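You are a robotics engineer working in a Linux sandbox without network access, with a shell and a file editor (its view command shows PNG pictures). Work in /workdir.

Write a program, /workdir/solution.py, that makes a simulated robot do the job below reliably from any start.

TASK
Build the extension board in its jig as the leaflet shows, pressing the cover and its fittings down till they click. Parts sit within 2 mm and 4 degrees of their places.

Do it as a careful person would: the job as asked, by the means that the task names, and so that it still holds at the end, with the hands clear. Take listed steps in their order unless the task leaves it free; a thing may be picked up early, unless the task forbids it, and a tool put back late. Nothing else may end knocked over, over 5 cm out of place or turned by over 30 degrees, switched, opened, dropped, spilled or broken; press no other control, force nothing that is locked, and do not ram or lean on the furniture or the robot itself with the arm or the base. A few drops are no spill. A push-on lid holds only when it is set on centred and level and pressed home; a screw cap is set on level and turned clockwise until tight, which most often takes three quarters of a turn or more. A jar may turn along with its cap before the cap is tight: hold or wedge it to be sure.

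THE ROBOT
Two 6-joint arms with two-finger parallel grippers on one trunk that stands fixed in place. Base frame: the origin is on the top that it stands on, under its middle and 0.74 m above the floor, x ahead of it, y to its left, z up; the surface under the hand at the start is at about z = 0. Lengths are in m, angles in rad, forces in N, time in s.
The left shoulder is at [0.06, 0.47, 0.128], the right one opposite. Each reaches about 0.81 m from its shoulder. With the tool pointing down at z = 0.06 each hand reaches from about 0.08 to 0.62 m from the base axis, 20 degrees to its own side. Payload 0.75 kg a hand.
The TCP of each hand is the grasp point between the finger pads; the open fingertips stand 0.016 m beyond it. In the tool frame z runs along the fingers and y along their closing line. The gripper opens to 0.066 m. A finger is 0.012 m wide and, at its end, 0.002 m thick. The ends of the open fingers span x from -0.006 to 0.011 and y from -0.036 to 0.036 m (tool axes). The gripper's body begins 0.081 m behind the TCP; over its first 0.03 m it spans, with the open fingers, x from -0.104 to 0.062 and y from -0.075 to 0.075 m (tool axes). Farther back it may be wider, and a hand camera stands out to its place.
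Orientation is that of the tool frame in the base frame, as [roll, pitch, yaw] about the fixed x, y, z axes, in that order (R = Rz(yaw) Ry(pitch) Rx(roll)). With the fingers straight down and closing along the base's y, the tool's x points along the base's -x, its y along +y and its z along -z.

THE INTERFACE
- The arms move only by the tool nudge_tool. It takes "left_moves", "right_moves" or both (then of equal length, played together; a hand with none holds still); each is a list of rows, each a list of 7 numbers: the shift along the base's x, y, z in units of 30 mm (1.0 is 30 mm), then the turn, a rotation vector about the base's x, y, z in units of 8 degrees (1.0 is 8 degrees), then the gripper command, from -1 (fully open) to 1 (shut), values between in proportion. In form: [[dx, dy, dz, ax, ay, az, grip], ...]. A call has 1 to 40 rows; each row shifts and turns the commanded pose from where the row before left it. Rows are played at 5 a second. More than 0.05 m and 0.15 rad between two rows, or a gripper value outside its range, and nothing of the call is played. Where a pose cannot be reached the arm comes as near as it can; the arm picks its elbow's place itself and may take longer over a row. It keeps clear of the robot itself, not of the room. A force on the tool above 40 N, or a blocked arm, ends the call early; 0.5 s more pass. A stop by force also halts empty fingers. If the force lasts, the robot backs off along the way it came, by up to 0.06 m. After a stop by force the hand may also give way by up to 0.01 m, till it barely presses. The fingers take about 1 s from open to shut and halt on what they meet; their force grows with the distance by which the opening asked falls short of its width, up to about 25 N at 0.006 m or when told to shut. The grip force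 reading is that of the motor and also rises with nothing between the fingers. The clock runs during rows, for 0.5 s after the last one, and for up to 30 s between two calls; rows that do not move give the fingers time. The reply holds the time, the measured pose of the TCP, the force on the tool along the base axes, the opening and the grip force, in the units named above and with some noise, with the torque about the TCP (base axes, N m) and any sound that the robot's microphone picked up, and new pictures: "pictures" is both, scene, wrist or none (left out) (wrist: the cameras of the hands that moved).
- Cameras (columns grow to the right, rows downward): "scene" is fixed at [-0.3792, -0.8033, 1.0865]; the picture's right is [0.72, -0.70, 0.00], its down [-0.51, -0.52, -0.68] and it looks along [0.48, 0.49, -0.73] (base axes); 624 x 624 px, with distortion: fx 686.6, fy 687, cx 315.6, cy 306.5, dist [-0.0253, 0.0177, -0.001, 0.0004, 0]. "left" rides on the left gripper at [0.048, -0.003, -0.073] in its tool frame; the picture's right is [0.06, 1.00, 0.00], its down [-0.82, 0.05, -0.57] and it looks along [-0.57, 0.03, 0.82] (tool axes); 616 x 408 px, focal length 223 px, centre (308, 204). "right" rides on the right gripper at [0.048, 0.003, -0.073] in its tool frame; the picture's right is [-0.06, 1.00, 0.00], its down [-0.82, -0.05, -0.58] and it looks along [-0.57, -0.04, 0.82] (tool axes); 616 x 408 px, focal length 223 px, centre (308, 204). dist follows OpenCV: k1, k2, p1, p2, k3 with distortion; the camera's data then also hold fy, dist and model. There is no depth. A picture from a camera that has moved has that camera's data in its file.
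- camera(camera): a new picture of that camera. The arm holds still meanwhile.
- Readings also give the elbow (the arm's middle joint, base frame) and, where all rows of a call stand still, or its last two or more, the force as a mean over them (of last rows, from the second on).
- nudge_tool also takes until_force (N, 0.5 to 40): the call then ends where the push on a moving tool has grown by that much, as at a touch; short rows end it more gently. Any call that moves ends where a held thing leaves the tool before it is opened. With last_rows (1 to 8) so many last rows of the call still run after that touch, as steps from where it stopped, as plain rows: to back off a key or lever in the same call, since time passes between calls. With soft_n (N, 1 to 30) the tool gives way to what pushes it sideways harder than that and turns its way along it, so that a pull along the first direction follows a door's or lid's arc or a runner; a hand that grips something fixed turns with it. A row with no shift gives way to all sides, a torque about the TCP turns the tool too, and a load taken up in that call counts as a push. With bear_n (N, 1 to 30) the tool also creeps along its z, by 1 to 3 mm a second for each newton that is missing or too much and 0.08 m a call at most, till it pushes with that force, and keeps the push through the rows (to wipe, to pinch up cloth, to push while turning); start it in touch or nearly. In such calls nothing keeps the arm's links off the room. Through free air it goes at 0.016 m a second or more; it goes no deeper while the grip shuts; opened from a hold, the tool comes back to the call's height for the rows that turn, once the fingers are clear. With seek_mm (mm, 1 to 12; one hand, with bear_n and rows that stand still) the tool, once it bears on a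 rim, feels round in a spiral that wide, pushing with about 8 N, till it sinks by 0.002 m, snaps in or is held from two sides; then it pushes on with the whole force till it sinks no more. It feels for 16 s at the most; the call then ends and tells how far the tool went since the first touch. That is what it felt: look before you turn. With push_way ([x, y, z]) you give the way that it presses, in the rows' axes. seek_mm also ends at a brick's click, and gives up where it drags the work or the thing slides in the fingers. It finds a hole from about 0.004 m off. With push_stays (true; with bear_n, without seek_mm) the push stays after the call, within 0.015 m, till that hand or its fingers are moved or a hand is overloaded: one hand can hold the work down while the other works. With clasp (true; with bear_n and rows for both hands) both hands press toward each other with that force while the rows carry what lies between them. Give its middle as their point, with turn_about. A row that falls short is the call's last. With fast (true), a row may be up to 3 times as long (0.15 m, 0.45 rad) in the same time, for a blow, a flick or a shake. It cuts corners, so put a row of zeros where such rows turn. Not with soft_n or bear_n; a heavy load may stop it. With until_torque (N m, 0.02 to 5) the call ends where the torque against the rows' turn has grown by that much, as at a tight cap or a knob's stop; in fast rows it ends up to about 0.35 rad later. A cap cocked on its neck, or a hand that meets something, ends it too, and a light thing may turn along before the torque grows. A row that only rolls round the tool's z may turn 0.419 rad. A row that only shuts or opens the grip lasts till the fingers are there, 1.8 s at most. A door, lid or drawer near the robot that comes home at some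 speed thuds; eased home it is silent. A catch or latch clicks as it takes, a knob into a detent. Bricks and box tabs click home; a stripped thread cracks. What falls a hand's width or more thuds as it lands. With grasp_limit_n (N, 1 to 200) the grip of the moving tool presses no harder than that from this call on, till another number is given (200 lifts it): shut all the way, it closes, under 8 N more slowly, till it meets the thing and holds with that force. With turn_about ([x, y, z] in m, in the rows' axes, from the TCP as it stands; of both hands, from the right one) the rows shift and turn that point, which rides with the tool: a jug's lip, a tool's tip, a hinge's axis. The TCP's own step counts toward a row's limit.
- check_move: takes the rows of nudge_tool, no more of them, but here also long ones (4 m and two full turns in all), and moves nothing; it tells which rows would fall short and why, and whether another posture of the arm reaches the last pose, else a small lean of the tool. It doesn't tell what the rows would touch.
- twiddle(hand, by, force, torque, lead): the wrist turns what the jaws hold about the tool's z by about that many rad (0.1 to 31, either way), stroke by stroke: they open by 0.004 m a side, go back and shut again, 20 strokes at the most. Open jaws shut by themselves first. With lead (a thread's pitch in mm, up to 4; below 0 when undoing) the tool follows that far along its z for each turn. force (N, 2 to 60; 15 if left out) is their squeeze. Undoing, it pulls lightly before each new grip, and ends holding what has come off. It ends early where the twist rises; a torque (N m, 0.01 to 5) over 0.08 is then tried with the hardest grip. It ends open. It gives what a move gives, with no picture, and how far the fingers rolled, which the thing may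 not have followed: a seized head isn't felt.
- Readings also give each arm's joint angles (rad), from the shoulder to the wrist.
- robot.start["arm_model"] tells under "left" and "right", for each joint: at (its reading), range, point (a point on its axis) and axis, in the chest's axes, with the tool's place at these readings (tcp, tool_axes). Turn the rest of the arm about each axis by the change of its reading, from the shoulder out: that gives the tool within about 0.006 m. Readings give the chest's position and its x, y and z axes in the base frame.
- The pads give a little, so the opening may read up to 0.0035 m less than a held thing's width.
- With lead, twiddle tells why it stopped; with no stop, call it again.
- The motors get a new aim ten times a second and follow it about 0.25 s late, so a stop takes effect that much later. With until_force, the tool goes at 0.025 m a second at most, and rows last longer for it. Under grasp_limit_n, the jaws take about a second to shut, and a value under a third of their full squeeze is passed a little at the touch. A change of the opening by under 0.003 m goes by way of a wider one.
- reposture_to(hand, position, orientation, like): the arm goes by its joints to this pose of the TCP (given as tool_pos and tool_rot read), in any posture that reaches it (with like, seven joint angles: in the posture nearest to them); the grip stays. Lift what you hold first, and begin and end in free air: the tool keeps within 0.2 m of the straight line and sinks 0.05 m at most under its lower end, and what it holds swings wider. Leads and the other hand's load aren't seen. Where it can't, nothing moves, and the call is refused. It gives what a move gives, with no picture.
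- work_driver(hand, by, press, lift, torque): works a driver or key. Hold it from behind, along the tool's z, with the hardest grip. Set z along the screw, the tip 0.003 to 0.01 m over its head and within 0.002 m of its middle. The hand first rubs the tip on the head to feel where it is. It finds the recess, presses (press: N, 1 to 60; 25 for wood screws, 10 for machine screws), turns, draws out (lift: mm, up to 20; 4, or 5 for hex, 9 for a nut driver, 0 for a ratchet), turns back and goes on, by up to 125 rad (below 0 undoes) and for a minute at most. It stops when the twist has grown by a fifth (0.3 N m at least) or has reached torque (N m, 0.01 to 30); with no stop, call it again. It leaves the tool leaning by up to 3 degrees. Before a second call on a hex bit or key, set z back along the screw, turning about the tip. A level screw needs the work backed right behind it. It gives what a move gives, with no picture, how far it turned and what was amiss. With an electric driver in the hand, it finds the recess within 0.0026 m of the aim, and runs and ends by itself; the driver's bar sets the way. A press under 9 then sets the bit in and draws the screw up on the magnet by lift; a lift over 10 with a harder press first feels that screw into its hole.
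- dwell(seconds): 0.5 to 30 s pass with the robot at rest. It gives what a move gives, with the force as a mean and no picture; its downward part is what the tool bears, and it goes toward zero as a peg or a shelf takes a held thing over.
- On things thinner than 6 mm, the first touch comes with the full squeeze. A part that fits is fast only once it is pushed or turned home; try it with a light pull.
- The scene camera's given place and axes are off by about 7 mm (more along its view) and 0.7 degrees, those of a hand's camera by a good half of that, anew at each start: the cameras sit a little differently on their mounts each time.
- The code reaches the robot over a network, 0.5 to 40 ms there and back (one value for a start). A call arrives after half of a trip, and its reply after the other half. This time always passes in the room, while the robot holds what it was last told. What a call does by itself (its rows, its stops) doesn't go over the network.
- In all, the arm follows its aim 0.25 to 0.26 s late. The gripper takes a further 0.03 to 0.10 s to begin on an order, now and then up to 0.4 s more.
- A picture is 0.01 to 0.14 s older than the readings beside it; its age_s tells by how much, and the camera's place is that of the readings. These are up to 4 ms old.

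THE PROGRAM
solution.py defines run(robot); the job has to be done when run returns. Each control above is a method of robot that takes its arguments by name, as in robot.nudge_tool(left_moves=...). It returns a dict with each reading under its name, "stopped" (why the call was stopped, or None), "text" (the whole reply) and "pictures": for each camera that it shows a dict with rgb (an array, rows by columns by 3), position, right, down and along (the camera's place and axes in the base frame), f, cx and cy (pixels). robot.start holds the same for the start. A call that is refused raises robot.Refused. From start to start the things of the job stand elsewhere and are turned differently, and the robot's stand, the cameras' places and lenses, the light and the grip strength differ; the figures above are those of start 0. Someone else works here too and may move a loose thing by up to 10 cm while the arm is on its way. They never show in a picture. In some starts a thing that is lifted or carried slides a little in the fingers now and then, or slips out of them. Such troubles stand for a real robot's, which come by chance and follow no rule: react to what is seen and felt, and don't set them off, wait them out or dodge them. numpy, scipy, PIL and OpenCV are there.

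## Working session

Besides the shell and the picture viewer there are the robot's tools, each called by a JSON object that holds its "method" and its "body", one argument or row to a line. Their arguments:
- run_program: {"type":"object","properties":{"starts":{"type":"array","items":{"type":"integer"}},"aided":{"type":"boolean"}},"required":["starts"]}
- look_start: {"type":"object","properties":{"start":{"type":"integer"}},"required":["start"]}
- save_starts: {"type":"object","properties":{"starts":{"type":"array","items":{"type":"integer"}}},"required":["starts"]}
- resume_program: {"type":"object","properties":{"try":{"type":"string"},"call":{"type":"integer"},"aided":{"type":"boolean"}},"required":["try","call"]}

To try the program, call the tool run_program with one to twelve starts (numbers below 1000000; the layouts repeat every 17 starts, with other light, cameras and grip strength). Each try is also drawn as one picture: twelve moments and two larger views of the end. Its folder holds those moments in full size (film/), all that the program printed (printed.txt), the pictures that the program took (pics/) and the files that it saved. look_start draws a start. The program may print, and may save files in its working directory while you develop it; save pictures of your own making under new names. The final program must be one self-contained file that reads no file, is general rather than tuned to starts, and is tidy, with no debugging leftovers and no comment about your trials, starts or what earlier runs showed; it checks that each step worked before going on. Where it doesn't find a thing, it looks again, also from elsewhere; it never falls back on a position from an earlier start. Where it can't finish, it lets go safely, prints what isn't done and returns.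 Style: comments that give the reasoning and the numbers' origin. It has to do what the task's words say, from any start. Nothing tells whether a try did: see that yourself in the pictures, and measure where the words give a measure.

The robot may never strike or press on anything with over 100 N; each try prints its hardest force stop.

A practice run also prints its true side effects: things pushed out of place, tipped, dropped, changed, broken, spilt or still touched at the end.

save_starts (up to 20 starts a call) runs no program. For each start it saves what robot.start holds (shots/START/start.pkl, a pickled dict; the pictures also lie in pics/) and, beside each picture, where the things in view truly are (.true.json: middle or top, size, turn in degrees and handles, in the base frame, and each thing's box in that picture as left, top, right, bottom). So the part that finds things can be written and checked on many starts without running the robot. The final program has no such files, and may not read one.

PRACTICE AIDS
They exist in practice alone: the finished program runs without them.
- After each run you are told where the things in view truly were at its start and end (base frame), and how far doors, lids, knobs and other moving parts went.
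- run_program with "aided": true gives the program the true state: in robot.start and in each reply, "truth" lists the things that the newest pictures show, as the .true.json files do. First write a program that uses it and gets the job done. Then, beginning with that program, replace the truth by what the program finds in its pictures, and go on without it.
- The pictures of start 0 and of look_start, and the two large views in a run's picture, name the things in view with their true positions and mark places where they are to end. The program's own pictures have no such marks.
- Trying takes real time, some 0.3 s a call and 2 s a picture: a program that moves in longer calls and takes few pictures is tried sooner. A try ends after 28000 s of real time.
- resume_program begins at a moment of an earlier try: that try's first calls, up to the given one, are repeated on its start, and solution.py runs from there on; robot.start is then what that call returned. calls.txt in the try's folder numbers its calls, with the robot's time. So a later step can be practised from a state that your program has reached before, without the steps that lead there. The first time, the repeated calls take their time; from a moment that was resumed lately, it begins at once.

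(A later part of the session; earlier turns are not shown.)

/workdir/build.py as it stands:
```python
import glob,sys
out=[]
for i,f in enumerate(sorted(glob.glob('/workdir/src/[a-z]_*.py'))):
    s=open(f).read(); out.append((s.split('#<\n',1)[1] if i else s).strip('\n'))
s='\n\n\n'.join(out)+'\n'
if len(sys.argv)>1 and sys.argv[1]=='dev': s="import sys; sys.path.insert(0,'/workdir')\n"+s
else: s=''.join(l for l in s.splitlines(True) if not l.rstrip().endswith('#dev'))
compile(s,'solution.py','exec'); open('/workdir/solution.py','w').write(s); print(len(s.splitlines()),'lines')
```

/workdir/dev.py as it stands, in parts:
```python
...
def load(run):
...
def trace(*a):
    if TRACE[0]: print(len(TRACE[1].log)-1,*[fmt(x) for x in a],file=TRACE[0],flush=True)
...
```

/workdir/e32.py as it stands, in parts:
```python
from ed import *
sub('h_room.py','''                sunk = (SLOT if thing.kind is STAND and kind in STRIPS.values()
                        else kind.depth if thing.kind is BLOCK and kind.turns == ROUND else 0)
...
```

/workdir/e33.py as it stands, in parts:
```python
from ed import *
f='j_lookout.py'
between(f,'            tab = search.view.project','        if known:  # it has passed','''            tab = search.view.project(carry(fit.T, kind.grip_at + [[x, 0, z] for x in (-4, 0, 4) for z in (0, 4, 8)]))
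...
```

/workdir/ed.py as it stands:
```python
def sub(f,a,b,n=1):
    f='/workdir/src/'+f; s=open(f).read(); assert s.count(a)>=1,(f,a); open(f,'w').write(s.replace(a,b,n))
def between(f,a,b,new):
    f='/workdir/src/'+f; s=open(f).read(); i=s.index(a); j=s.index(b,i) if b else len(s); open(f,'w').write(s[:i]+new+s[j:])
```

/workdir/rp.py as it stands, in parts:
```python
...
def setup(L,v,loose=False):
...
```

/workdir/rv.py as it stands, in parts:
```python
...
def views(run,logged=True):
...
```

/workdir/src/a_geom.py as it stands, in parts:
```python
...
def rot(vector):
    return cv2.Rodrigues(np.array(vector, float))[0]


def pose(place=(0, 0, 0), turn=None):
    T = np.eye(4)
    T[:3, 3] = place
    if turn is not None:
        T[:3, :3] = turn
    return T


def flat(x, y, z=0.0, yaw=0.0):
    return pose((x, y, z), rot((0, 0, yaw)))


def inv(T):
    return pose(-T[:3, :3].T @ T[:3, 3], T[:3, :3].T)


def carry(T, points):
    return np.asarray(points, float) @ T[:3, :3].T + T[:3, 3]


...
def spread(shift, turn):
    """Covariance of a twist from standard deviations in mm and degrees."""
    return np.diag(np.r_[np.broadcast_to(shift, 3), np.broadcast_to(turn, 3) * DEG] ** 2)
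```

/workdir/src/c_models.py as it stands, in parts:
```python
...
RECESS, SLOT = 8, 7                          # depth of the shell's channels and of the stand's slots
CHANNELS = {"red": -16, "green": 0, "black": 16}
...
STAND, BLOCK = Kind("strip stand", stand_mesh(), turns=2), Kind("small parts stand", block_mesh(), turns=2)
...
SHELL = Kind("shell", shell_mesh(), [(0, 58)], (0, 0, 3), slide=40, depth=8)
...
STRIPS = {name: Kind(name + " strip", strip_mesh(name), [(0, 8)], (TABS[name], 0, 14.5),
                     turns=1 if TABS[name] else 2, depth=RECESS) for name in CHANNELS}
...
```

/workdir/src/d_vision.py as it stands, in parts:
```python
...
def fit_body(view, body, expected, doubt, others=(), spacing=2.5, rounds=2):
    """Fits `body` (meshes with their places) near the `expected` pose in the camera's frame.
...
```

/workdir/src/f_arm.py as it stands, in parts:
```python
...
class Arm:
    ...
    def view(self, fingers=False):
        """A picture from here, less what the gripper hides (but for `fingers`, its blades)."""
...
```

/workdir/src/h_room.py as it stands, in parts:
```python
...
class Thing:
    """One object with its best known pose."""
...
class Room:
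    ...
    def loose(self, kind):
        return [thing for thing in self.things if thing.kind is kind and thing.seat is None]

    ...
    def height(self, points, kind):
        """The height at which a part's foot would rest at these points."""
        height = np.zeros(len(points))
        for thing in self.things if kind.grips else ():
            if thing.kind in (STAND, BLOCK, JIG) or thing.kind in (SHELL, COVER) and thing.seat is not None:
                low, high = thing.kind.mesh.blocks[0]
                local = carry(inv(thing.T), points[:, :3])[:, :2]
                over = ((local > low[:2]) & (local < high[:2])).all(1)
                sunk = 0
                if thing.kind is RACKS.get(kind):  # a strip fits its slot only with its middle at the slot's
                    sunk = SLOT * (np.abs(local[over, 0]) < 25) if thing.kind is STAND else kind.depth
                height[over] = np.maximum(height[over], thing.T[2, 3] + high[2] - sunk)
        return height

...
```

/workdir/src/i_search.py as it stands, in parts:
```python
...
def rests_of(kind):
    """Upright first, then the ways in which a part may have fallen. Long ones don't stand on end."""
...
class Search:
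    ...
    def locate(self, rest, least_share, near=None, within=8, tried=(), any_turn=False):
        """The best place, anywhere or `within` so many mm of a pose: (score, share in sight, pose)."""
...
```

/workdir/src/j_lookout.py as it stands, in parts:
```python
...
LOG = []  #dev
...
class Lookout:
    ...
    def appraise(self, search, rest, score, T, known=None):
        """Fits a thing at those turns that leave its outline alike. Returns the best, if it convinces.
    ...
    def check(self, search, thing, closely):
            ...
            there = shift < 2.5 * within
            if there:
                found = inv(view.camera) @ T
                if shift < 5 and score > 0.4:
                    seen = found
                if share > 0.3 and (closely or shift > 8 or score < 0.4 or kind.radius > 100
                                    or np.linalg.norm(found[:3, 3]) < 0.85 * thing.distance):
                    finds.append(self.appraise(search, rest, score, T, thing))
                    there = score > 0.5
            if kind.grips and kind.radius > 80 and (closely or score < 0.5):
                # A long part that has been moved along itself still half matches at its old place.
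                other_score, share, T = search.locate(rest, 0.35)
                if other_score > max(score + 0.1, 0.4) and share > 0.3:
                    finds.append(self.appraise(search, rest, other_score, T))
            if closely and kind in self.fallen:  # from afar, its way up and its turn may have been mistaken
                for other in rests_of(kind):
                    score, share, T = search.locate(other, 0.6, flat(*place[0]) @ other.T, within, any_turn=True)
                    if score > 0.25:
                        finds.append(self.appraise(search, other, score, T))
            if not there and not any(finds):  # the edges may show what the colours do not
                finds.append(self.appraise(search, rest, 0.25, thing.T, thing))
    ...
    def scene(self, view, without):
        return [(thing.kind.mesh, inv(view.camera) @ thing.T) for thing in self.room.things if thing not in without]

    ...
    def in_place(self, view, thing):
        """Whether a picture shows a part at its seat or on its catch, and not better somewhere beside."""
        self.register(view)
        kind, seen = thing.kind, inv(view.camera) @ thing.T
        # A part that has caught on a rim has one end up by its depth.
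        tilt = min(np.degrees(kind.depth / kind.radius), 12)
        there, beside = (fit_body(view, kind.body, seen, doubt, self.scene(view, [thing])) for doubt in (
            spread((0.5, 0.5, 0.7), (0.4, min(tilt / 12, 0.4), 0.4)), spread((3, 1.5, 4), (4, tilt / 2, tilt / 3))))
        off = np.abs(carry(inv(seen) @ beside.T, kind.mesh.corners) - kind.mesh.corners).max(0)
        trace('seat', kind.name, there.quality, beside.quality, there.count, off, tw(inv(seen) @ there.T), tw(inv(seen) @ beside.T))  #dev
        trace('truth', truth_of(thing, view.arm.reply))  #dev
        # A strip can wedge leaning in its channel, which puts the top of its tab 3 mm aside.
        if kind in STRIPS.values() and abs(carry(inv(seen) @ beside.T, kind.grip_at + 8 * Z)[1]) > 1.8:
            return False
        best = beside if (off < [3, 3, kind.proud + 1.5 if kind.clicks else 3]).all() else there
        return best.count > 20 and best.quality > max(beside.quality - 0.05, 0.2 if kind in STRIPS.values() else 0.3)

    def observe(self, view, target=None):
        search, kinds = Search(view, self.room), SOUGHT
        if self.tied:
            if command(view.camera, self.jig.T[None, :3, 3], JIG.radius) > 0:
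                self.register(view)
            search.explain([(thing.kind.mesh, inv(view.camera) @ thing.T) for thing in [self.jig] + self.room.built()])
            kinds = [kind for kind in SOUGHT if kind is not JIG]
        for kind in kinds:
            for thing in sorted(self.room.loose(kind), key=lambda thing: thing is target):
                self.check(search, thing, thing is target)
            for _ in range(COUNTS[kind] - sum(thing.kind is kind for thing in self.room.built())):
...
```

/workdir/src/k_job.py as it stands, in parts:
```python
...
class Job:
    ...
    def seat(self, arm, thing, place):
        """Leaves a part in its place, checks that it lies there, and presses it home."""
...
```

```bash
cd /workdir; export OMP_NUM_THREADS=1; cp -r src old/src8; cat > z20.py <<'E'
import sys,re; from rp import *
for run in sys.argv[1:]:
    L=dev.load(run); want={}
    for l in open(f'runs/{run}/trace.txt'):
        w=l.split()
        if len(w)>3 and w[1]=='seat' and w[3]=='strip': want.setdefault(int(w[0]),[]).append(w[2])
    for v in views(run):
        for c in want.get(v.i,()):
            lo=setup(L,v); kind=STRIPS[c]; th=[t for t in lo.room.things if t.kind is kind]
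            if not th:
                sh=[t for t in lo.room.things if t.kind is SHELL][0]; th=[Thing(rests_of(kind)[0],sh.T@flat(30,CHANNELS[c],4))]
            th=th[0]; seen=inv(v.camera)@th.T; sc=lo.scene(v,[th])
            there=fit_body(v,kind.body,seen,spread((0.5,0.5,0.7),(0.4,0.4,0.4)),sc)
            out=[]
            for end in(-1,1):
                S=seen@pose((5*end,0,RECESS/2),rot(-Y*end*RECESS/176))
                f=fit_body(v,kind.body,S,spread((2.5,1,0.7),(3,0.4,0.4)),sc); out.append(f.quality)
            tr=[(t['centre'][2],t['tilt']) for t in v.reply.get('truth') or () if c in t['name']]
            print(run,v.i,c,'%.2f'%there.quality,np.round(out,2),tr,'<<<' if max(out)>there.quality-.1 else '',flush=True)
E
(python z20.py 029_start50 027_start32 027_start31 029_start48 029_start42 029_start43 > o0 2>&1 &  python z20.py 029_start44 029_start45 029_start47 029_start49 028_start33 028_start41 > o1 2>&1; wait); cat o0 o1
```

```text
029_start50 74 red 0.23 [0.34 0.1 ] [(0.03, 3)] <<<
029_start50 94 green 0.43 [0.23 0.15] [(0.026, 0)] 
029_start50 121 black 0.53 [0.23 0.22] [(0.026, 0)] 
029_start50 145 green 0.46 [0.26 0.21] [(0.026, 0)] 
029_start50 146 red 0.21 [0.35 0.12] [(0.03, 3)] <<<
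029_start50 150 black 0.61 [0.26 0.23] [(0.026, 0)] 
027_start32 73 red 0.16 [0.18 0.12] [(0.034, 6)] <<<
027_start32 75 red 0.08 [0.16 0.1 ] [(0.034, 6)] <<<
027_start32 97 red 0.45 [0.2  0.21] [(0.026, 0)] 
027_start32 117 green 0.40 [0.22 0.23] [(0.026, 0)] 
027_start32 135 black 0.47 [0.2  0.25] [(0.026, 0)] 
027_start31 66 red 0.50 [0.16 0.23] [(0.026, 9)] 
027_start31 91 green 0.55 [0.12 0.28] [(0.026, 0)] 
027_start31 115 black 0.28 [0.14 0.19] [(0.026, 0)] <<<
029_start48 73 red 0.56 [0.24 0.26] [(0.026, 0)] 
029_start48 94 green 0.59 [0.18 0.28] [(0.026, 0)] 
029_start48 114 black 0.29 [0.18 0.4 ] [(0.03, 3)] <<<
029_start48 134 red 0.57 [0.26 0.25] [(0.026, 0)] 
029_start48 135 black 0.58 [0.24 0.19] [(0.026, 0)] 
029_start48 137 green 0.63 [0.23 0.3 ] [(0.026, 0)] 
029_start42 63 red 0.57 [0.24 0.28] [(0.026, 0)] 
029_start42 82 green 0.55 [0.26 0.19] [(0.026, 0)] 
029_start42 102 black 0.57 [0.28 0.28] [(0.026, 0)] 
029_start42 123 red 0.50 [0.25 0.23] [(0.026, 0)] 
029_start42 124 green 0.51 [0.24 0.22] [(0.026, 0)] 
029_start42 125 black 0.50 [0.26 0.23] [(0.026, 0)] 
029_start43 70 red 0.54 [0.24 0.27] [(0.026, 0)] 
029_start43 95 green 0.54 [0.26 0.25] [(0.026, 0)] 
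029_start43 114 black 0.56 [0.29 0.26] [(0.026, 0)] 
029_start43 134 black 0.51 [0.28 0.27] [(0.026, 0)] 
029_start43 135 green 0.49 [0.14 0.29] [(0.026, 0)] 
029_start43 136 red 0.56 [0.21 0.25] [(0.026, 0)] 
029_start44 63 red 0.56 [0.22 0.25] [(0.026, 0)] 
029_start44 87 red 0.58 [0.23 0.24] [(0.026, 0)] 
029_start44 107 green 0.61 [0.25 0.22] [(0.026, 0)] 
029_start44 132 black 0.54 [0.22 0.24] [(0.026, 0)] 
029_start44 160 red 0.54 [0.25 0.3 ] [(0.026, 0)] 
029_start44 161 green 0.56 [0.24 0.28] [(0.026, 0)] 
029_start44 162 black 0.53 [0.27 0.19] [(0.026, 0)] 
029_start45 67 red 0.55 [0.27 0.21] [(0.026, 0)] 
029_start45 87 green 0.51 [0.26 0.25] [(0.026, 0)] 
029_start45 104 black 0.64 [0.27 0.2 ] [(0.026, 0)] 
029_start45 125 green 0.47 [0.21 0.2 ] [(0.026, 0)] 
029_start45 126 black 0.51 [0.19 0.23] [(0.026, 0)] 
029_start45 127 red 0.47 [0.17 0.24] [(0.026, 0)] 
029_start47 64 red 0.60 [0.21 0.28] [(0.026, 0)] 
029_start47 95 green 0.58 [0.24 0.3 ] [(0.026, 0)] 
029_start47 119 black 0.60 [0.22 0.28] [(0.026, 0)] 
029_start47 143 red 0.55 [0.24 0.27] [(0.026, 0)] 
029_start47 144 green 0.56 [0.26 0.25] [(0.026, 0)] 
029_start47 145 black 0.59 [0.24 0.29] [(0.026, 0)] 
029_start49 69 red 0.41 [0.15 0.22] [(0.026, 0)] 
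029_start49 87 green 0.39 [0.18 0.18] [(0.026, 0)] 
029_start49 106 black 0.40 [0.21 0.16] [(0.026, 0)] 
029_start49 123 black 0.54 [0.24 0.27] [(0.026, 0)] 
029_start49 124 green 0.53 [0.23 0.26] [(0.026, 0)] 
029_start49 126 red 0.54 [0.23 0.28] [(0.026, 0)] 
028_start33 67 red 0.54 [0.25 0.26] [(0.026, 0)] 
028_start33 88 green 0.59 [0.26 0.29] [(0.026, 0)] 
028_start33 111 black 0.60 [0.25 0.28] [(0.026, 0)] 
028_start33 130 green 0.50 [0.24 0.19] [(0.026, 0)] 
028_start33 131 red 0.53 [0.25 0.28] [(0.026, 0)] 
028_start33 133 black 0.55 [0.25 0.24] [(0.026, 0)] 
028_start41 60 red 0.55 [0.23 0.24] [(0.026, 0)] 
028_start41 80 green 0.56 [0.26 0.28] [(0.026, 0)] 
028_start41 98 black 0.56 [0.27 0.28] [(0.026, 0)] 
028_start41 120 red 0.52 [0.23 0.29] [(0.026, 0)] 
028_start41 121 green 0.51 [0.24 0.25] [(0.026, 0)] 
028_start41 123 black 0.50 [0.26 0.17] [(0.026, 0)] 
```

```bash
cd /workdir; export OMP_NUM_THREADS=1; cat z18.py; cat > z21.py <<'E'
import glob,sys,dev,numpy as np
for d in sorted(glob.glob('runs/02[89]*/trace.txt')):
    run=d.split('/')[1]; L=dev.load(run); worst=(0,0); true=None
    for i,(n,k,r,note) in enumerate(L):
        for t in r.get('truth') or ():
            if t['name']=='strip stand': true=1000*np.array(t['centre'][:2])
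        if note and true is not None and 'strip' in note[0]:
            for nm,T,s in note[2]:
                if nm=='strip stand': worst=max(worst,(round(np.linalg.norm(T[:2,3]-true)),i))
    print(run[-2:],worst,end='; ')
E
python z21.py
```

```text
"""replay known-thing checks: does any present thing get lost, or any absent one kept?"""
import sys,glob; from rp import *
for run in sys.argv[1:]:
    L=dev.load(run)
    calls=[int(l.split()[0]) for l in open(f'runs/{run}/trace.txt') if ' lost ' in l and 'overlap' not in l]
    for v in views(run):
        if v.i in calls and v.i>12:
            lo=setup([None]*v.i+[L[v.i]],v,True); got=[]; J.trace=lambda *e:got.append(e); LOG.clear()
            if not lo.tied: continue
            lo.observe(v); names=[' '.join(l.split('[')[0].split()[2:-2]) for l in open(f'runs/{run}/trace.txt') if l.startswith(f'{v.i} lost ')]
            print(run,v.i,[dev.fmt(e) for e in got if e[1] in names])
26 (4, 66); 31 (5, 82); 32 (4, 115); 33 (19, 89); 36 (5, 80); 37 (8, 64); 39 (8, 84); 41 (3, 98); 42 (5, 64); 43 (4, 71); 44 (10, 39); 45 (16, 90); 46 (9, 81); 47 (27, 119); 48 (6, 94); 49 (6, 61); 50 (30, 75); 51 (6, 106); 52 (3, 34); 53 (5, 61); 
```

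```bash
cd /workdir; export OMP_NUM_THREADS=1; cat > e34.py <<'E'
from ed import *
sub('h_room.py',"sunk = SLOT * (np.abs(local[over, 0]) < 25) if","sunk = SLOT * (np.abs(local[over, 0]) < 45) if")
sub('j_lookout.py',"""                    there = score > 0.5
""","""                    there = score > 0.5
                if share > 0.3 and shift > 8:  # with an end out of sight, it may match as well where it was
                    old_score, _, T = search.locate(rest, 0, thing.T, 2)
                    finds.append(old_score > 0.25 and self.appraise(search, rest, old_score, T, thing))
""")
sub('j_lookout.py',"""        # A strip can wedge leaning in its channel, which puts the top of its tab 3 mm aside.
        if kind in STRIPS.values() and abs(carry(inv(seen) @ beside.T, kind.grip_at + 8 * Z)[1]) > 1.8:
            return False
        best = beside if (off < [3, 3, kind.proud + 1.5 if kind.clicks else 3]).all() else there
        return best.count > 20 and best.quality > max(beside.quality - 0.05, 0.2 if kind in STRIPS.values() else 0.3)
""","""        best = beside if (off < [3, 3, kind.proud + 1.5 if kind.clicks else 3]).all() else there
        least = max(beside.quality - 0.05, 0.3)
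        if kind in STRIPS.values():
            # It can wedge leaning in its channel, which puts the top of its tab 3 mm aside.
            if abs(carry(inv(seen) @ beside.T, kind.grip_at + 8 * Z)[1]) > 1.8:
                return False
            # With one end perched beyond the channel's, much of it still matches at its seat.
            perches = [pose((5 * end, 0, RECESS / 2), rot(-Y * end * RECESS / 2 / kind.radius)) for end in (-1, 1)]
            least = max(beside.quality - 0.05, *(
                fit_body(view, kind.body, seen @ perch, spread((2.5, 1, 0.7), (3, 0.4, 0.4)), others).quality + 0.04
                for perch in perches), 0.25)
        return best.count > 20 and best.quality > least
""")
sub('j_lookout.py',"""        kind, seen = thing.kind, inv(view.camera) @ thing.T
        # A part that has caught""","""        kind, seen, others = thing.kind, inv(view.camera) @ thing.T, self.scene(view, [thing])
        # A part that has caught""")
sub('j_lookout.py',"there, beside = (fit_body(view, kind.body, seen, doubt, self.scene(view, [thing])) for doubt in (","there, beside = (fit_body(view, kind.body, seen, doubt, others) for doubt in (")
E
python e34.py; cat > z22.py <<'E'
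import sys; from rp import *
for a in sys.argv[1:]:
  run,calls=a.split(':'); L=dev.load(run); lo_,hi=map(int,calls.split('-'))
  for v in views(run):
    if lo_<=v.i<=hi and v.note[1] in('hover','close','explore','side'):
        lo=setup([None]*v.i+[L[v.i]],v,True); got=[]; J.trace=lambda *e:got.append(e); LOG.clear()
        b=lo.room.loose(STAND)[0].T[:2,3].round(); lo.observe(v)
        print(run[-2:],v.i,v.note[:2],b,[t.T[:2,3].round() for t in lo.room.loose(STAND)],[dev.fmt(e) for e in got if e[1]=='strip stand'],[t['centre'] for t in v.reply['truth'] if t['name']=='strip stand'])
E
python z22.py 029_start50:47-49 029_start47:96-104 028_start33:68-75 029_start45:68-92
```

```text
50 48 ('red strip', 'hover') [ 343. -275.] [array([ 346., -282.])] ['(fit strip stand 0 0.73 0.57 634 14.33 [344.2 -275.7 0.0])'] [[0.339, -0.282, 0.006]]
50 49 ('red strip', 'close') [ 336. -253.] [array([ 335., -252.])] ['(fit strip stand 0 0.65 0.33 724 8.90 [334.4 -250.4 0.0])'] [[0.339, -0.282, 0.006]]
47 96 ('black strip', 'hover') [ 342. -233.] [array([ 342., -233.])] [] [[0.345, -0.259, 0.006]]
47 97 ('black strip', 'close') [ 342. -233.] [array([ 342., -233.])] [] [[0.345, -0.259, 0.006]]
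33 68 ('green strip', 'hover') [ 340. -273.] [array([ 339., -270.])] ['(fit strip stand 0 0.78 0.43 676 11.23 [339.3 -270.4 0.0])'] [[0.338, -0.282, 0.006]]
33 69 ('green strip', 'close') [ 340. -273.] [array([ 336., -261.])] ['(fit strip stand 0 0.78 0.41 737 11.16 [335.3 -259.7 0.0])', '(fit strip stand 0 0.72 0.37 725 10.04 [340.7 -273.4 0.0])'] [[0.338, -0.282, 0.006]]
45 68 ('green strip', 'hover') [ 334. -323.] [array([ 334., -323.])] [] [[0.33, -0.325, 0.006]]
45 69 ('green strip', 'close') [ 334. -322.] [array([ 334., -322.])] [] [[0.33, -0.325, 0.006]]
45 89 ('black strip', 'hover') [ 334. -323.] [array([ 333., -323.])] ['(fit strip stand 0 0.70 0.40 670 10.29 [331.3 -309.6 0.0])', '(fit strip stand 0 0.73 0.47 667 12.27 [333.5 -322.4 0.0])'] [[0.33, -0.325, 0.006]]
45 90 ('black strip', 'close') [ 333. -310.] [array([ 333., -315.])] ['(fit strip stand 0 0.61 0.38 681 9.97 [333.7 -314.6 0.0])'] [[0.33, -0.325, 0.006]]
```

```bash
cd /workdir; export OMP_NUM_THREADS=1; cat > e35.py <<'E'
from ed import *
sub('j_lookout.py',"""                if share > 0.3 and shift > 8:  # with an end out of sight, it may match as well where it was
                    old_score, _, T = search.locate(rest, 0, thing.T, 2)
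                    finds.append(old_score > 0.25 and self.appraise(search, rest, old_score, T, thing))
""","""                if share > 0.3 and shift > 8:  # with its ends out of sight, its old place gets a head start
                    old_score, _, T = search.locate(rest, 0, thing.T, 2)
                    finds.append(old_score > 0.4 and self.appraise(search, rest, old_score + 0.1, T, thing))
""")
E
python e35.py; python z22.py 029_start50:47-49 028_start33:68-75 029_start45:88-92; python build.py dev
```

```text
50 48 ('red strip', 'hover') [ 343. -275.] [array([ 346., -282.])] ['(fit strip stand 0 0.73 0.57 634 14.33 [344.2 -275.7 0.0])'] [[0.339, -0.282, 0.006]]
50 49 ('red strip', 'close') [ 336. -253.] [array([ 335., -252.])] ['(fit strip stand 0 0.65 0.33 724 8.90 [334.4 -250.4 0.0])'] [[0.339, -0.282, 0.006]]
33 68 ('green strip', 'hover') [ 340. -273.] [array([ 339., -270.])] ['(fit strip stand 0 0.78 0.43 676 11.23 [339.3 -270.4 0.0])'] [[0.338, -0.282, 0.006]]
33 69 ('green strip', 'close') [ 340. -273.] [array([ 336., -261.])] ['(fit strip stand 0 0.78 0.41 737 11.16 [335.3 -259.7 0.0])', '(fit strip stand 0 0.82 0.37 725 10.04 [340.7 -273.4 0.0])'] [[0.338, -0.282, 0.006]]
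45 89 ('black strip', 'hover') [ 334. -323.] [array([ 333., -323.])] ['(fit strip stand 0 0.70 0.40 670 10.29 [331.3 -309.6 0.0])', '(fit strip stand 0 0.83 0.47 667 12.27 [333.5 -322.4 0.0])'] [[0.33, -0.325, 0.006]]
45 90 ('black strip', 'close') [ 333. -310.] [array([ 333., -315.])] ['(fit strip stand 0 0.61 0.38 681 9.97 [333.7 -314.6 0.0])'] [[0.33, -0.325, 0.006]]
2317 lines
```

{"method": "run_program", "body": {
  "starts": [50,48,54,55,56,57,58,59,60,61,62,63],
  "aided": true
}}

```text
start 50: the program ran to its end; ended at 953 s after 393 calls; force stops 0; side effects: none; picture: runs/030_start50/film.png
truly, at the start (base frame, m): white lower shell middle [0.338, 0.358, 0.011], turned -91.0 degrees; red contact strip middle [0.339, -0.282, 0.017], turned -72.0 degrees; green contact strip middle [0.37, -0.271, 0.017], turned -72.0 degrees; black contact strip middle [0.308, -0.292, 0.017], turned -72.0 degrees; terminal block middle [0.592, 0.355, 0.01], turned 106.0 degrees; blue cover middle [0.446, 0.001, 0.014], turned -92.0 degrees; socket insert middle [0.145, -0.107, 0.01], turned -130.0 degrees; socket insert middle [0.553, -0.195, 0.01], turned -11.0 degrees; socket insert middle [0.606, -0.401, 0.01], turned 34.0 degrees; socket insert middle [0.284, -0.452, 0.01], turned 39.0 degrees; switch module middle [0.456, 0.347, 0.011], turned 27.0 degrees; fuse holder middle [0.384, 0.192, 0.011], turned 7.0 degrees; pilot lens middle [0.148, 0.242, 0.01], turned 136.0 degrees; strip stand middle [0.339, -0.282, 0.006], turned -72.0 degrees; leaflet middle [0.605, 0.097, 0.133], turned -89.0 degrees; small parts stand middle [0.405, 0.395, 0.007], turned -90.0 degrees
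truly, at the end (base frame, m): white lower shell middle [0.3, 0.026, 0.021], turned -90.0 degrees; blue cover middle [0.3, 0.025, 0.036], turned -90.0 degrees; socket insert middle [0.301, -0.074, 0.049], turned -90.0 degrees; socket insert middle [0.3, 0.064, 0.049], turned -90.0 degrees; socket insert middle [0.3, 0.018, 0.049], turned -90.0 degrees; socket insert middle [0.301, -0.028, 0.049], turned -90.0 degrees; switch module middle [0.301, 0.104, 0.05], turned -90.0 degrees; fuse holder middle [0.287, 0.134, 0.052], turned -49.0 degrees; pilot lens middle [0.314, 0.134, 0.051], turned -103.0 degrees; small parts stand middle [0.405, 0.395, 0.007], turned -90.0 degrees; strip stand middle [0.336, -0.282, 0.006], turned -72.0 degrees

start 48: the program ran to its end; ended at 836 s after 334 calls; force stops 0; side effects: none; picture: runs/030_start48/film.png
truly, at the start (base frame, m): white lower shell middle [0.231, 0.391, 0.011], turned -77.0 degrees; red contact strip middle [0.423, -0.228, 0.012], turned -91.0 degrees; green contact strip middle [0.519, -0.47, 0.012], turned -102.0 degrees; black contact strip middle [0.166, -0.315, 0.012], turned 73.0 degrees; terminal block middle [0.434, 0.305, 0.01], turned 178.0 degrees; blue cover middle [0.404, 0.024, 0.014], turned -87.0 degrees; socket insert middle [0.226, 0.023, 0.01], turned -173.0 degrees; socket insert middle [0.135, -0.075, 0.01], turned 120.0 degrees; socket insert middle [0.355, -0.484, 0.01], turned -17.0 degrees; socket insert middle [0.607, -0.269, 0.01], turned -31.0 degrees; switch module middle [0.181, 0.131, 0.011], turned -66.0 degrees; fuse holder middle [0.353, 0.482, 0.011], turned -171.0 degrees; pilot lens middle [0.161, 0.216, 0.01], turned -111.0 degrees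; strip stand middle [0.33, -0.275, 0.006], turned -90.0 degrees; leaflet middle [0.586, 0.117, 0.133], turned -88.0 degrees; small parts stand middle [0.405, 0.395, 0.007], turned -90.0 degrees
truly, at the end (base frame, m): white lower shell middle [0.3, 0.027, 0.021], turned -90.0 degrees; blue cover middle [0.3, 0.026, 0.036], turned -90.0 degrees; socket insert middle [0.299, -0.027, 0.049], turned -90.0 degrees; socket insert middle [0.299, -0.073, 0.049], turned -90.0 degrees; socket insert middle [0.3, 0.019, 0.049], turned -90.0 degrees; socket insert middle [0.3, 0.065, 0.049], turned -91.0 degrees; switch module middle [0.3, 0.105, 0.05], turned -90.0 degrees; fuse holder middle [0.287, 0.135, 0.052], turned 154.0 degrees; pilot lens middle [0.314, 0.134, 0.051], turned 26.0 degrees; small parts stand middle [0.405, 0.395, 0.007], turned -90.0 degrees; strip stand middle [0.33, -0.275, 0.006], turned -90.0 degrees

start 54: the program ran to its end; ended at 867 s after 354 calls; force stops 0; side effects: none; picture: runs/030_start54/film.png
truly, at the start (base frame, m): white lower shell middle [0.333, 0.354, 0.011], turned -88.0 degrees; red contact strip middle [0.33, -0.275, 0.017], turned -90.0 degrees; green contact strip middle [0.363, -0.275, 0.017], turned -90.0 degrees; black contact strip middle [0.129, -0.244, 0.012], turned 106.0 degrees; terminal block middle [0.127, 0.169, 0.01], turned 163.0 degrees; blue cover middle [0.411, -0.019, 0.014], turned 96.0 degrees; socket insert middle [0.588, -0.245, 0.01], turned -81.0 degrees; socket insert middle [0.323, -0.439, 0.01], turned 41.0 degrees; socket insert middle [0.361, -0.522, 0.01], turned 166.0 degrees; socket insert middle [0.583, -0.335, 0.01], turned 47.0 degrees; switch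 module middle [0.401, 0.23, 0.011], turned 166.0 degrees; fuse holder middle [0.173, 0.264, 0.011], turned -30.0 degrees; pilot lens middle [0.408, 0.328, 0.01], turned 3.0 degrees; strip stand middle [0.33, -0.275, 0.006], turned -90.0 degrees; leaflet middle [0.621, 0.138, 0.133], turned -90.0 degrees; small parts stand middle [0.405, 0.395, 0.007], turned -90.0 degrees
truly, at the end (base frame, m): white lower shell middle [0.3, 0.027, 0.021], turned -90.0 degrees; blue cover middle [0.3, 0.025, 0.036], turned -90.0 degrees; socket insert middle [0.3, 0.064, 0.049], turned -90.0 degrees; socket insert middle [0.3, -0.028, 0.049], turned -90.0 degrees; socket insert middle [0.299, -0.074, 0.049], turned -90.0 degrees; socket insert middle [0.3, 0.018, 0.049], turned -91.0 degrees; switch module middle [0.301, 0.105, 0.05], turned -90.0 degrees; fuse holder middle [0.287, 0.135, 0.052], turned -2.0 degrees; pilot lens middle [0.314, 0.134, 0.051], turned 158.0 degrees; small parts stand middle [0.405, 0.395, 0.007], turned -90.0 degrees; strip stand middle [0.329, -0.275, 0.006], turned -90.0 degrees

start 55: the program ran to its end; ended at 920 s after 359 calls; force stops 0; side effects: none; picture: runs/030_start55/film.png
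truly, at the start (base frame, m): white lower shell middle [0.155, 0.265, 0.011], turned -115.0 degrees; red contact strip middle [0.168, -0.335, 0.012], turned -130.0 degrees; green contact strip middle [0.303, -0.547, 0.012], turned -174.0 degrees; black contact strip middle [0.473, -0.174, 0.012], turned 98.0 degrees; terminal block middle [0.288, 0.138, 0.01], turned 163.0 degrees; blue cover middle [0.407, -0.067, 0.014], turned -92.0 degrees; socket insert middle [0.178, -0.13, 0.01], turned 94.0 degrees; socket insert middle [0.521, -0.36, 0.01], turned 37.0 degrees; socket insert middle [0.471, -0.579, 0.01], turned -73.0 degrees; socket insert middle [0.601, -0.423, 0.01], turned -172.0 degrees; switch module middle [0.477, 0.327, 0.011], turned -57.0 degrees; fuse holder middle [0.337, 0.171, 0.011], turned 70.0 degrees; pilot lens middle [0.237, -0.012, 0.01], turned 112.0 degrees; strip stand middle [0.33, -0.375, 0.006], turned -90.0 degrees; small parts stand middle [0.405, 0.295, 0.007], turned -90.0 degrees; leaflet middle [0.613, -0.038, 0.133], turned -92.0 degrees
truly, at the end (base frame, m): white lower shell middle [0.3, -0.074, 0.021], turned -90.0 degrees; blue cover middle [0.3, -0.075, 0.036], turned -90.0 degrees; socket insert middle [0.3, -0.128, 0.049], turned -90.0 degrees; socket insert middle [0.3, -0.082, 0.049], turned -90.0 degrees; socket insert middle [0.3, -0.174, 0.049], turned -90.0 degrees; socket insert middle [0.3, -0.036, 0.049], turned -90.0 degrees; switch module middle [0.301, 0.004, 0.05], turned -90.0 degrees; fuse holder middle [0.287, 0.034, 0.052], turned 16.0 degrees; pilot lens middle [0.314, 0.034, 0.051], turned 5.0 degrees; strip stand middle [0.33, -0.375, 0.006], turned -90.0 degrees; small parts stand middle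 [0.405, 0.295, 0.007], turned -90.0 degrees; white tray middle [0.235, 0.82, 0.013], turned -90.0 degrees

start 56: the program ran to its end; ended at 993 s after 373 calls; force stops 0; side effects: none; picture: runs/030_start56/film.png
truly, at the start (base frame, m): white lower shell middle [0.331, 0.301, 0.011], turned -93.0 degrees; red contact strip middle [0.134, -0.303, 0.012], turned 90.0 degrees; green contact strip middle [0.363, -0.375, 0.017], turned -90.0 degrees; black contact strip middle [0.421, -0.517, 0.012], turned 180.0 degrees; terminal block middle [0.519, 0.222, 0.01], turned -2.0 degrees; blue cover middle [0.429, -0.076, 0.014], turned 86.0 degrees; socket insert middle [0.545, -0.38, 0.01], turned 5.0 degrees; socket insert middle [0.434, -0.278, 0.01], turned -86.0 degrees; socket insert middle [0.451, -0.382, 0.01], turned 62.0 degrees; socket insert middle [0.506, -0.564, 0.01], turned -86.0 degrees; switch module middle [0.199, 0.234, 0.011], turned -130.0 degrees; fuse holder middle [0.207, 0.136, 0.011], turned -52.0 degrees; pilot lens middle [0.524, 0.336, 0.01], turned -61.0 degrees; leaflet middle [0.601, -0.04, 0.133], turned -87.0 degrees; strip stand middle [0.33, -0.375, 0.006], turned -90.0 degrees; small parts stand middle [0.405, 0.295, 0.007], turned -90.0 degrees
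truly, at the end (base frame, m): white lower shell middle [0.3, -0.074, 0.021], turned -90.0 degrees; blue cover middle [0.3, -0.076, 0.036], turned -90.0 degrees; socket insert middle [0.301, -0.037, 0.049], turned -90.0 degrees; socket insert middle [0.3, -0.175, 0.049], turned -90.0 degrees; socket insert middle [0.3, -0.129, 0.049], turned -90.0 degrees; socket insert middle [0.3, -0.083, 0.049], turned -90.0 degrees; switch module middle [0.301, 0.004, 0.051], turned -90.0 degrees; fuse holder middle [0.287, 0.034, 0.052], turned 153.0 degrees; pilot lens middle [0.314, 0.033, 0.051], turned 141.0 degrees; strip stand middle [0.329, -0.375, 0.006], turned -90.0 degrees; small parts stand middle [0.405, 0.295, 0.007], turned -90.0 degrees

start 57: the program ran to its end; ended at 822 s after 361 calls; force stops 0; side effects: none; picture: runs/030_start57/film.png
truly, at the start (base frame, m): white lower shell middle [0.332, 0.338, 0.011], turned -91.0 degrees; red contact strip middle [0.355, -0.279, 0.017], turned -95.0 degrees; green contact strip middle [0.119, -0.193, 0.012], turned 57.0 degrees; black contact strip middle [0.322, -0.276, 0.017], turned -95.0 degrees; terminal block middle [0.299, 0.513, 0.01], turned -97.0 degrees; blue cover middle [0.401, 0.027, 0.014], turned -89.0 degrees; socket insert middle [0.112, -0.022, 0.01], turned -98.0 degrees; socket insert middle [0.27, -0.466, 0.01], turned -129.0 degrees; socket insert middle [0.458, -0.297, 0.01], turned 32.0 degrees; socket insert middle [0.549, -0.304, 0.01], turned 90.0 degrees; switch module middle [0.404, 0.311, 0.011], turned -89.0 degrees; fuse holder middle [0.397, 0.237, 0.011], turned 52.0 degrees; pilot lens middle [0.118, 0.178, 0.01], turned -113.0 degrees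; strip stand middle [0.355, -0.279, 0.006], turned -95.0 degrees; leaflet middle [0.586, 0.007, 0.133], turned -96.0 degrees; small parts stand middle [0.405, 0.395, 0.007], turned -90.0 degrees
truly, at the end (base frame, m): white lower shell middle [0.3, 0.027, 0.021], turned -90.0 degrees; blue cover middle [0.3, 0.026, 0.036], turned -90.0 degrees; socket insert middle [0.3, 0.065, 0.049], turned -90.0 degrees; socket insert middle [0.3, -0.027, 0.049], turned -90.0 degrees; socket insert middle [0.3, 0.019, 0.049], turned -90.0 degrees; socket insert middle [0.3, -0.073, 0.049], turned -90.0 degrees; switch module middle [0.301, 0.105, 0.05], turned -90.0 degrees; fuse holder middle [0.287, 0.135, 0.052], turned 139.0 degrees; pilot lens middle [0.314, 0.135, 0.051], turned 24.0 degrees; small parts stand middle [0.405, 0.395, 0.007], turned -90.0 degrees; strip stand middle [0.352, -0.279, 0.006], turned -95.0 degrees

start 58: the program ran to its end; ended at 944 s after 408 calls; force stops 0; side effects: none; picture: runs/030_start58/film.png
truly, at the start (base frame, m): white lower shell middle [0.207, 0.357, 0.011], turned -86.0 degrees; red contact strip middle [0.23, -0.275, 0.017], turned -90.0 degrees; green contact strip middle [0.336, -0.508, 0.012], turned 171.0 degrees; black contact strip middle [0.115, -0.191, 0.012], turned -162.0 degrees; terminal block middle [0.094, 0.352, 0.01], turned -64.0 degrees; blue cover middle [0.303, 0.077, 0.014], turned -84.0 degrees; socket insert middle [0.528, -0.289, 0.01], turned 16.0 degrees; socket insert middle [0.056, -0.321, 0.01], turned -70.0 degrees; socket insert middle [0.32, -0.111, 0.01], turned 174.0 degrees; socket insert middle [0.268, -0.414, 0.01], turned -95.0 degrees; switch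 module middle [0.398, 0.431, 0.011], turned 64.0 degrees; fuse holder middle [0.372, 0.257, 0.011], turned 136.0 degrees; pilot lens middle [0.119, 0.173, 0.01], turned 45.0 degrees; leaflet middle [0.512, 0.025, 0.133], turned -88.0 degrees; strip stand middle [0.23, -0.275, 0.006], turned -90.0 degrees; small parts stand middle [0.305, 0.395, 0.007], turned -90.0 degrees
truly, at the end (base frame, m): white lower shell middle [0.2, 0.026, 0.021], turned -90.0 degrees; blue cover middle [0.2, 0.025, 0.036], turned -90.0 degrees; socket insert middle [0.2, 0.064, 0.049], turned -90.0 degrees; socket insert middle [0.2, 0.018, 0.049], turned -90.0 degrees; socket insert middle [0.2, -0.074, 0.049], turned -90.0 degrees; socket insert middle [0.2, -0.028, 0.049], turned -90.0 degrees; switch module middle [0.2, 0.104, 0.051], turned -90.0 degrees; fuse holder middle [0.186, 0.133, 0.052], turned -3.0 degrees; pilot lens middle [0.213, 0.134, 0.051], turned -33.0 degrees; small parts stand middle [0.305, 0.395, 0.007], turned -90.0 degrees; strip stand middle [0.23, -0.276, 0.006], turned -90.0 degrees

start 59: the program ran to its end; ended at 880 s after 369 calls; force stops 0; side effects: none; picture: runs/030_start59/film.png
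truly, at the start (base frame, m): white lower shell middle [0.306, 0.23, 0.011], turned 179.0 degrees; red contact strip middle [0.48, -0.431, 0.012], turned 91.0 degrees; green contact strip middle [0.404, -0.262, 0.017], turned -107.0 degrees; black contact strip middle [0.341, -0.243, 0.017], turned -107.0 degrees; terminal block middle [0.217, 0.093, 0.01], turned 30.0 degrees; blue cover middle [0.431, 0.009, 0.014], turned -77.0 degrees; socket insert middle [0.211, -0.203, 0.01], turned -65.0 degrees; socket insert middle [0.519, -0.273, 0.01], turned 114.0 degrees; socket insert middle [0.557, -0.367, 0.01], turned 20.0 degrees; socket insert middle [0.385, -0.408, 0.01], turned 90.0 degrees; switch module middle [0.262, 0.309, 0.011], turned -108.0 degrees; fuse holder middle [0.346, 0.433, 0.011], turned 167.0 degrees; pilot lens middle [0.539, 0.363, 0.01], turned -148.0 degrees; strip stand middle [0.373, -0.252, 0.006], turned -107.0 degrees; leaflet middle [0.622, 0.022, 0.133], turned -90.0 degrees; small parts stand middle [0.405, 0.395, 0.007], turned -90.0 degrees
truly, at the end (base frame, m): white lower shell middle [0.3, 0.027, 0.021], turned -90.0 degrees; blue cover middle [0.3, 0.026, 0.036], turned -90.0 degrees; socket insert middle [0.301, -0.027, 0.049], turned -90.0 degrees; socket insert middle [0.3, 0.019, 0.049], turned -90.0 degrees; socket insert middle [0.3, 0.065, 0.049], turned -90.0 degrees; socket insert middle [0.301, -0.073, 0.049], turned -90.0 degrees; switch module middle [0.301, 0.105, 0.051], turned -89.0 degrees; fuse holder middle [0.287, 0.134, 0.052], turned 144.0 degrees; pilot lens middle [0.314, 0.135, 0.051], turned 150.0 degrees; small parts stand middle [0.405, 0.395, 0.007], turned -90.0 degrees; strip stand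 middle [0.371, -0.252, 0.006], turned -107.0 degrees

start 60: the program ran to its end; ended at 885 s after 360 calls; force stops 0; side effects: none; picture: runs/030_start60/film.png
truly, at the start (base frame, m): white lower shell middle [0.222, 0.357, 0.011], turned 83.0 degrees; red contact strip middle [0.454, -0.388, 0.012], turned -66.0 degrees; green contact strip middle [0.044, -0.313, 0.012], turned -110.0 degrees; black contact strip middle [0.2, -0.279, 0.017], turned -89.0 degrees; terminal block middle [0.112, 0.066, 0.01], turned -21.0 degrees; blue cover middle [0.325, 0.022, 0.014], turned 93.0 degrees; socket insert middle [0.104, -0.024, 0.01], turned 165.0 degrees; socket insert middle [0.42, -0.245, 0.01], turned 159.0 degrees; socket insert middle [0.364, -0.378, 0.01], turned 78.0 degrees; socket insert middle [0.207, -0.445, 0.01], turned 154.0 degrees; switch module middle [0.352, 0.284, 0.011], turned 169.0 degrees; fuse holder middle [0.313, 0.184, 0.011], turned -114.0 degrees; pilot lens middle [0.425, 0.266, 0.01], turned -70.0 degrees; leaflet middle [0.499, 0.025, 0.133], turned -90.0 degrees; strip stand middle [0.233, -0.278, 0.006], turned -89.0 degrees; small parts stand middle [0.305, 0.395, 0.007], turned -90.0 degrees
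truly, at the end (base frame, m): white lower shell middle [0.201, 0.026, 0.021], turned -90.0 degrees; blue cover middle [0.201, 0.024, 0.036], turned -90.0 degrees; socket insert middle [0.201, -0.029, 0.049], turned -90.0 degrees; socket insert middle [0.201, 0.017, 0.049], turned -90.0 degrees; socket insert middle [0.201, -0.075, 0.049], turned -90.0 degrees; socket insert middle [0.2, 0.063, 0.049], turned -90.0 degrees; switch module middle [0.201, 0.103, 0.05], turned -90.0 degrees; fuse holder middle [0.187, 0.133, 0.052], turned 99.0 degrees; pilot lens middle [0.214, 0.134, 0.051], turned 75.0 degrees; small parts stand middle [0.305, 0.395, 0.007], turned -90.0 degrees; strip stand middle [0.231, -0.278, 0.006], turned -89.0 degrees

start 61: the program ran to its end; ended at 898 s after 376 calls; force stops 0; side effects: none; picture: runs/030_start61/film.png
truly, at the start (base frame, m): white lower shell middle [0.29, 0.367, 0.011], turned -66.0 degrees; red contact strip middle [0.336, -0.256, 0.017], turned -86.0 degrees; green contact strip middle [0.62, -0.306, 0.012], turned 35.0 degrees; black contact strip middle [0.303, -0.258, 0.017], turned -86.0 degrees; terminal block middle [0.426, 0.292, 0.01], turned 8.0 degrees; blue cover middle [0.398, 0.006, 0.014], turned -93.0 degrees; socket insert middle [0.112, -0.317, 0.01], turned 99.0 degrees; socket insert middle [0.111, -0.073, 0.01], turned 115.0 degrees; socket insert middle [0.445, -0.359, 0.01], turned -94.0 degrees; socket insert middle [0.359, -0.436, 0.01], turned 163.0 degrees; switch module middle [0.389, 0.172, 0.011], turned -150.0 degrees; fuse holder middle [0.471, 0.306, 0.011], turned 42.0 degrees; pilot lens middle [0.561, 0.452, 0.01], turned -117.0 degrees;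 strip stand middle [0.336, -0.256, 0.006], turned -86.0 degrees; leaflet middle [0.61, 0.077, 0.133], turned -88.0 degrees; small parts stand middle [0.405, 0.395, 0.007], turned -90.0 degrees
truly, at the end (base frame, m): white lower shell middle [0.3, 0.027, 0.021], turned -90.0 degrees; blue cover middle [0.3, 0.025, 0.036], turned -90.0 degrees; socket insert middle [0.3, 0.018, 0.049], turned -90.0 degrees; socket insert middle [0.3, -0.028, 0.049], turned -90.0 degrees; socket insert middle [0.3, -0.074, 0.049], turned -90.0 degrees; socket insert middle [0.3, 0.064, 0.049], turned -90.0 degrees; switch module middle [0.301, 0.104, 0.051], turned -90.0 degrees; fuse holder middle [0.287, 0.134, 0.052], turned 152.0 degrees; pilot lens middle [0.314, 0.134, 0.051], turned 176.0 degrees; small parts stand middle [0.405, 0.395, 0.007], turned -90.0 degrees; strip stand middle [0.334, -0.256, 0.006], turned -86.0 degrees

start 62: the program ran to its end; ended at 840 s after 342 calls; force stops 0; side effects: none; picture: runs/030_start62/film.png
truly, at the start (base frame, m): white lower shell middle [0.191, 0.308, 0.011], turned 78.0 degrees; red contact strip middle [0.118, -0.22, 0.012], turned -116.0 degrees; green contact strip middle [0.473, -0.145, 0.012], turned -86.0 degrees; black contact strip middle [0.43, -0.346, 0.012], turned 110.0 degrees; terminal block middle [0.383, 0.266, 0.01], turned 173.0 degrees; blue cover middle [0.405, 0.053, 0.014], turned -92.0 degrees; socket insert middle [0.208, -0.005, 0.01], turned -99.0 degrees; socket insert middle [0.207, -0.2, 0.01], turned 84.0 degrees; socket insert middle [0.327, -0.511, 0.01], turned 96.0 degrees; socket insert middle [0.524, -0.363, 0.01], turned -90.0 degrees; switch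 module middle [0.137, 0.038, 0.011], turned 108.0 degrees; fuse holder middle [0.397, 0.468, 0.011], turned 28.0 degrees; pilot lens middle [0.48, 0.124, 0.01], turned 8.0 degrees; strip stand middle [0.33, -0.325, 0.006], turned -90.0 degrees; leaflet middle [0.614, -0.067, 0.133], turned -88.0 degrees; small parts stand middle [0.405, 0.345, 0.007], turned -90.0 degrees
truly, at the end (base frame, m): white lower shell middle [0.3, -0.023, 0.021], turned -90.0 degrees; blue cover middle [0.3, -0.025, 0.036], turned -90.0 degrees; socket insert middle [0.3, 0.014, 0.049], turned -90.0 degrees; socket insert middle [0.3, -0.032, 0.049], turned -91.0 degrees; socket insert middle [0.3, -0.124, 0.049], turned -90.0 degrees; socket insert middle [0.3, -0.078, 0.049], turned -90.0 degrees; switch module middle [0.301, 0.055, 0.05], turned -90.0 degrees; fuse holder middle [0.287, 0.084, 0.052], turned 162.0 degrees; pilot lens middle [0.314, 0.084, 0.051], turned -113.0 degrees; strip stand middle [0.33, -0.325, 0.006], turned -90.0 degrees; small parts stand middle [0.405, 0.345, 0.007], turned -90.0 degrees; white tray middle [0.235, 0.87, 0.013], turned -90.0 degrees

start 63: the program ran to its end; ended at 822 s after 358 calls; force stops 0; side effects: none; picture: runs/030_start63/film.png
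truly, at the start (base frame, m): white lower shell middle [0.185, 0.228, 0.011], turned 122.0 degrees; red contact strip middle [0.609, -0.439, 0.012], turned -72.0 degrees; green contact strip middle [0.363, -0.375, 0.017], turned -90.0 degrees; black contact strip middle [0.132, -0.231, 0.012], turned 21.0 degrees; terminal block middle [0.374, 0.387, 0.01], turned -129.0 degrees; blue cover middle [0.396, -0.058, 0.014], turned -85.0 degrees; socket insert middle [0.426, -0.277, 0.01], turned -109.0 degrees; socket insert middle [0.487, -0.374, 0.01], turned -105.0 degrees; socket insert middle [0.5, -0.502, 0.01], turned -115.0 degrees; socket insert middle [0.31, -0.535, 0.01], turned 19.0 degrees; switch module middle [0.472, 0.144, 0.011], turned -135.0 degrees; fuse holder middle [0.417, 0.102, 0.011], turned -105.0 degrees; pilot lens middle [0.374, 0.155, 0.01], turned 171.0 degrees; strip stand middle [0.33, -0.375, 0.006], turned -90.0 degrees; leaflet middle [0.614, -0.08, 0.133], turned -88.0 degrees; small parts stand middle [0.405, 0.295, 0.007], turned -90.0 degrees
truly, at the end (base frame, m): white lower shell middle [0.3, -0.073, 0.021], turned -90.0 degrees; blue cover middle [0.3, -0.074, 0.036], turned -90.0 degrees; socket insert middle [0.301, -0.173, 0.049], turned -90.0 degrees; socket insert middle [0.301, -0.127, 0.049], turned -90.0 degrees; socket insert middle [0.3, -0.081, 0.049], turned -89.0 degrees; socket insert middle [0.3, -0.035, 0.049], turned -90.0 degrees; switch module middle [0.301, 0.005, 0.05], turned -90.0 degrees; fuse holder middle [0.287, 0.035, 0.052], turned -129.0 degrees; pilot lens middle [0.314, 0.035, 0.051], turned 39.0 degrees; strip stand middle [0.33, -0.375, 0.006], turned -90.0 degrees; small parts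 stand middle [0.405, 0.295, 0.007], turned -90.0 degrees; white tray middle [0.235, 0.82, 0.013], turned -90.0 degrees
```

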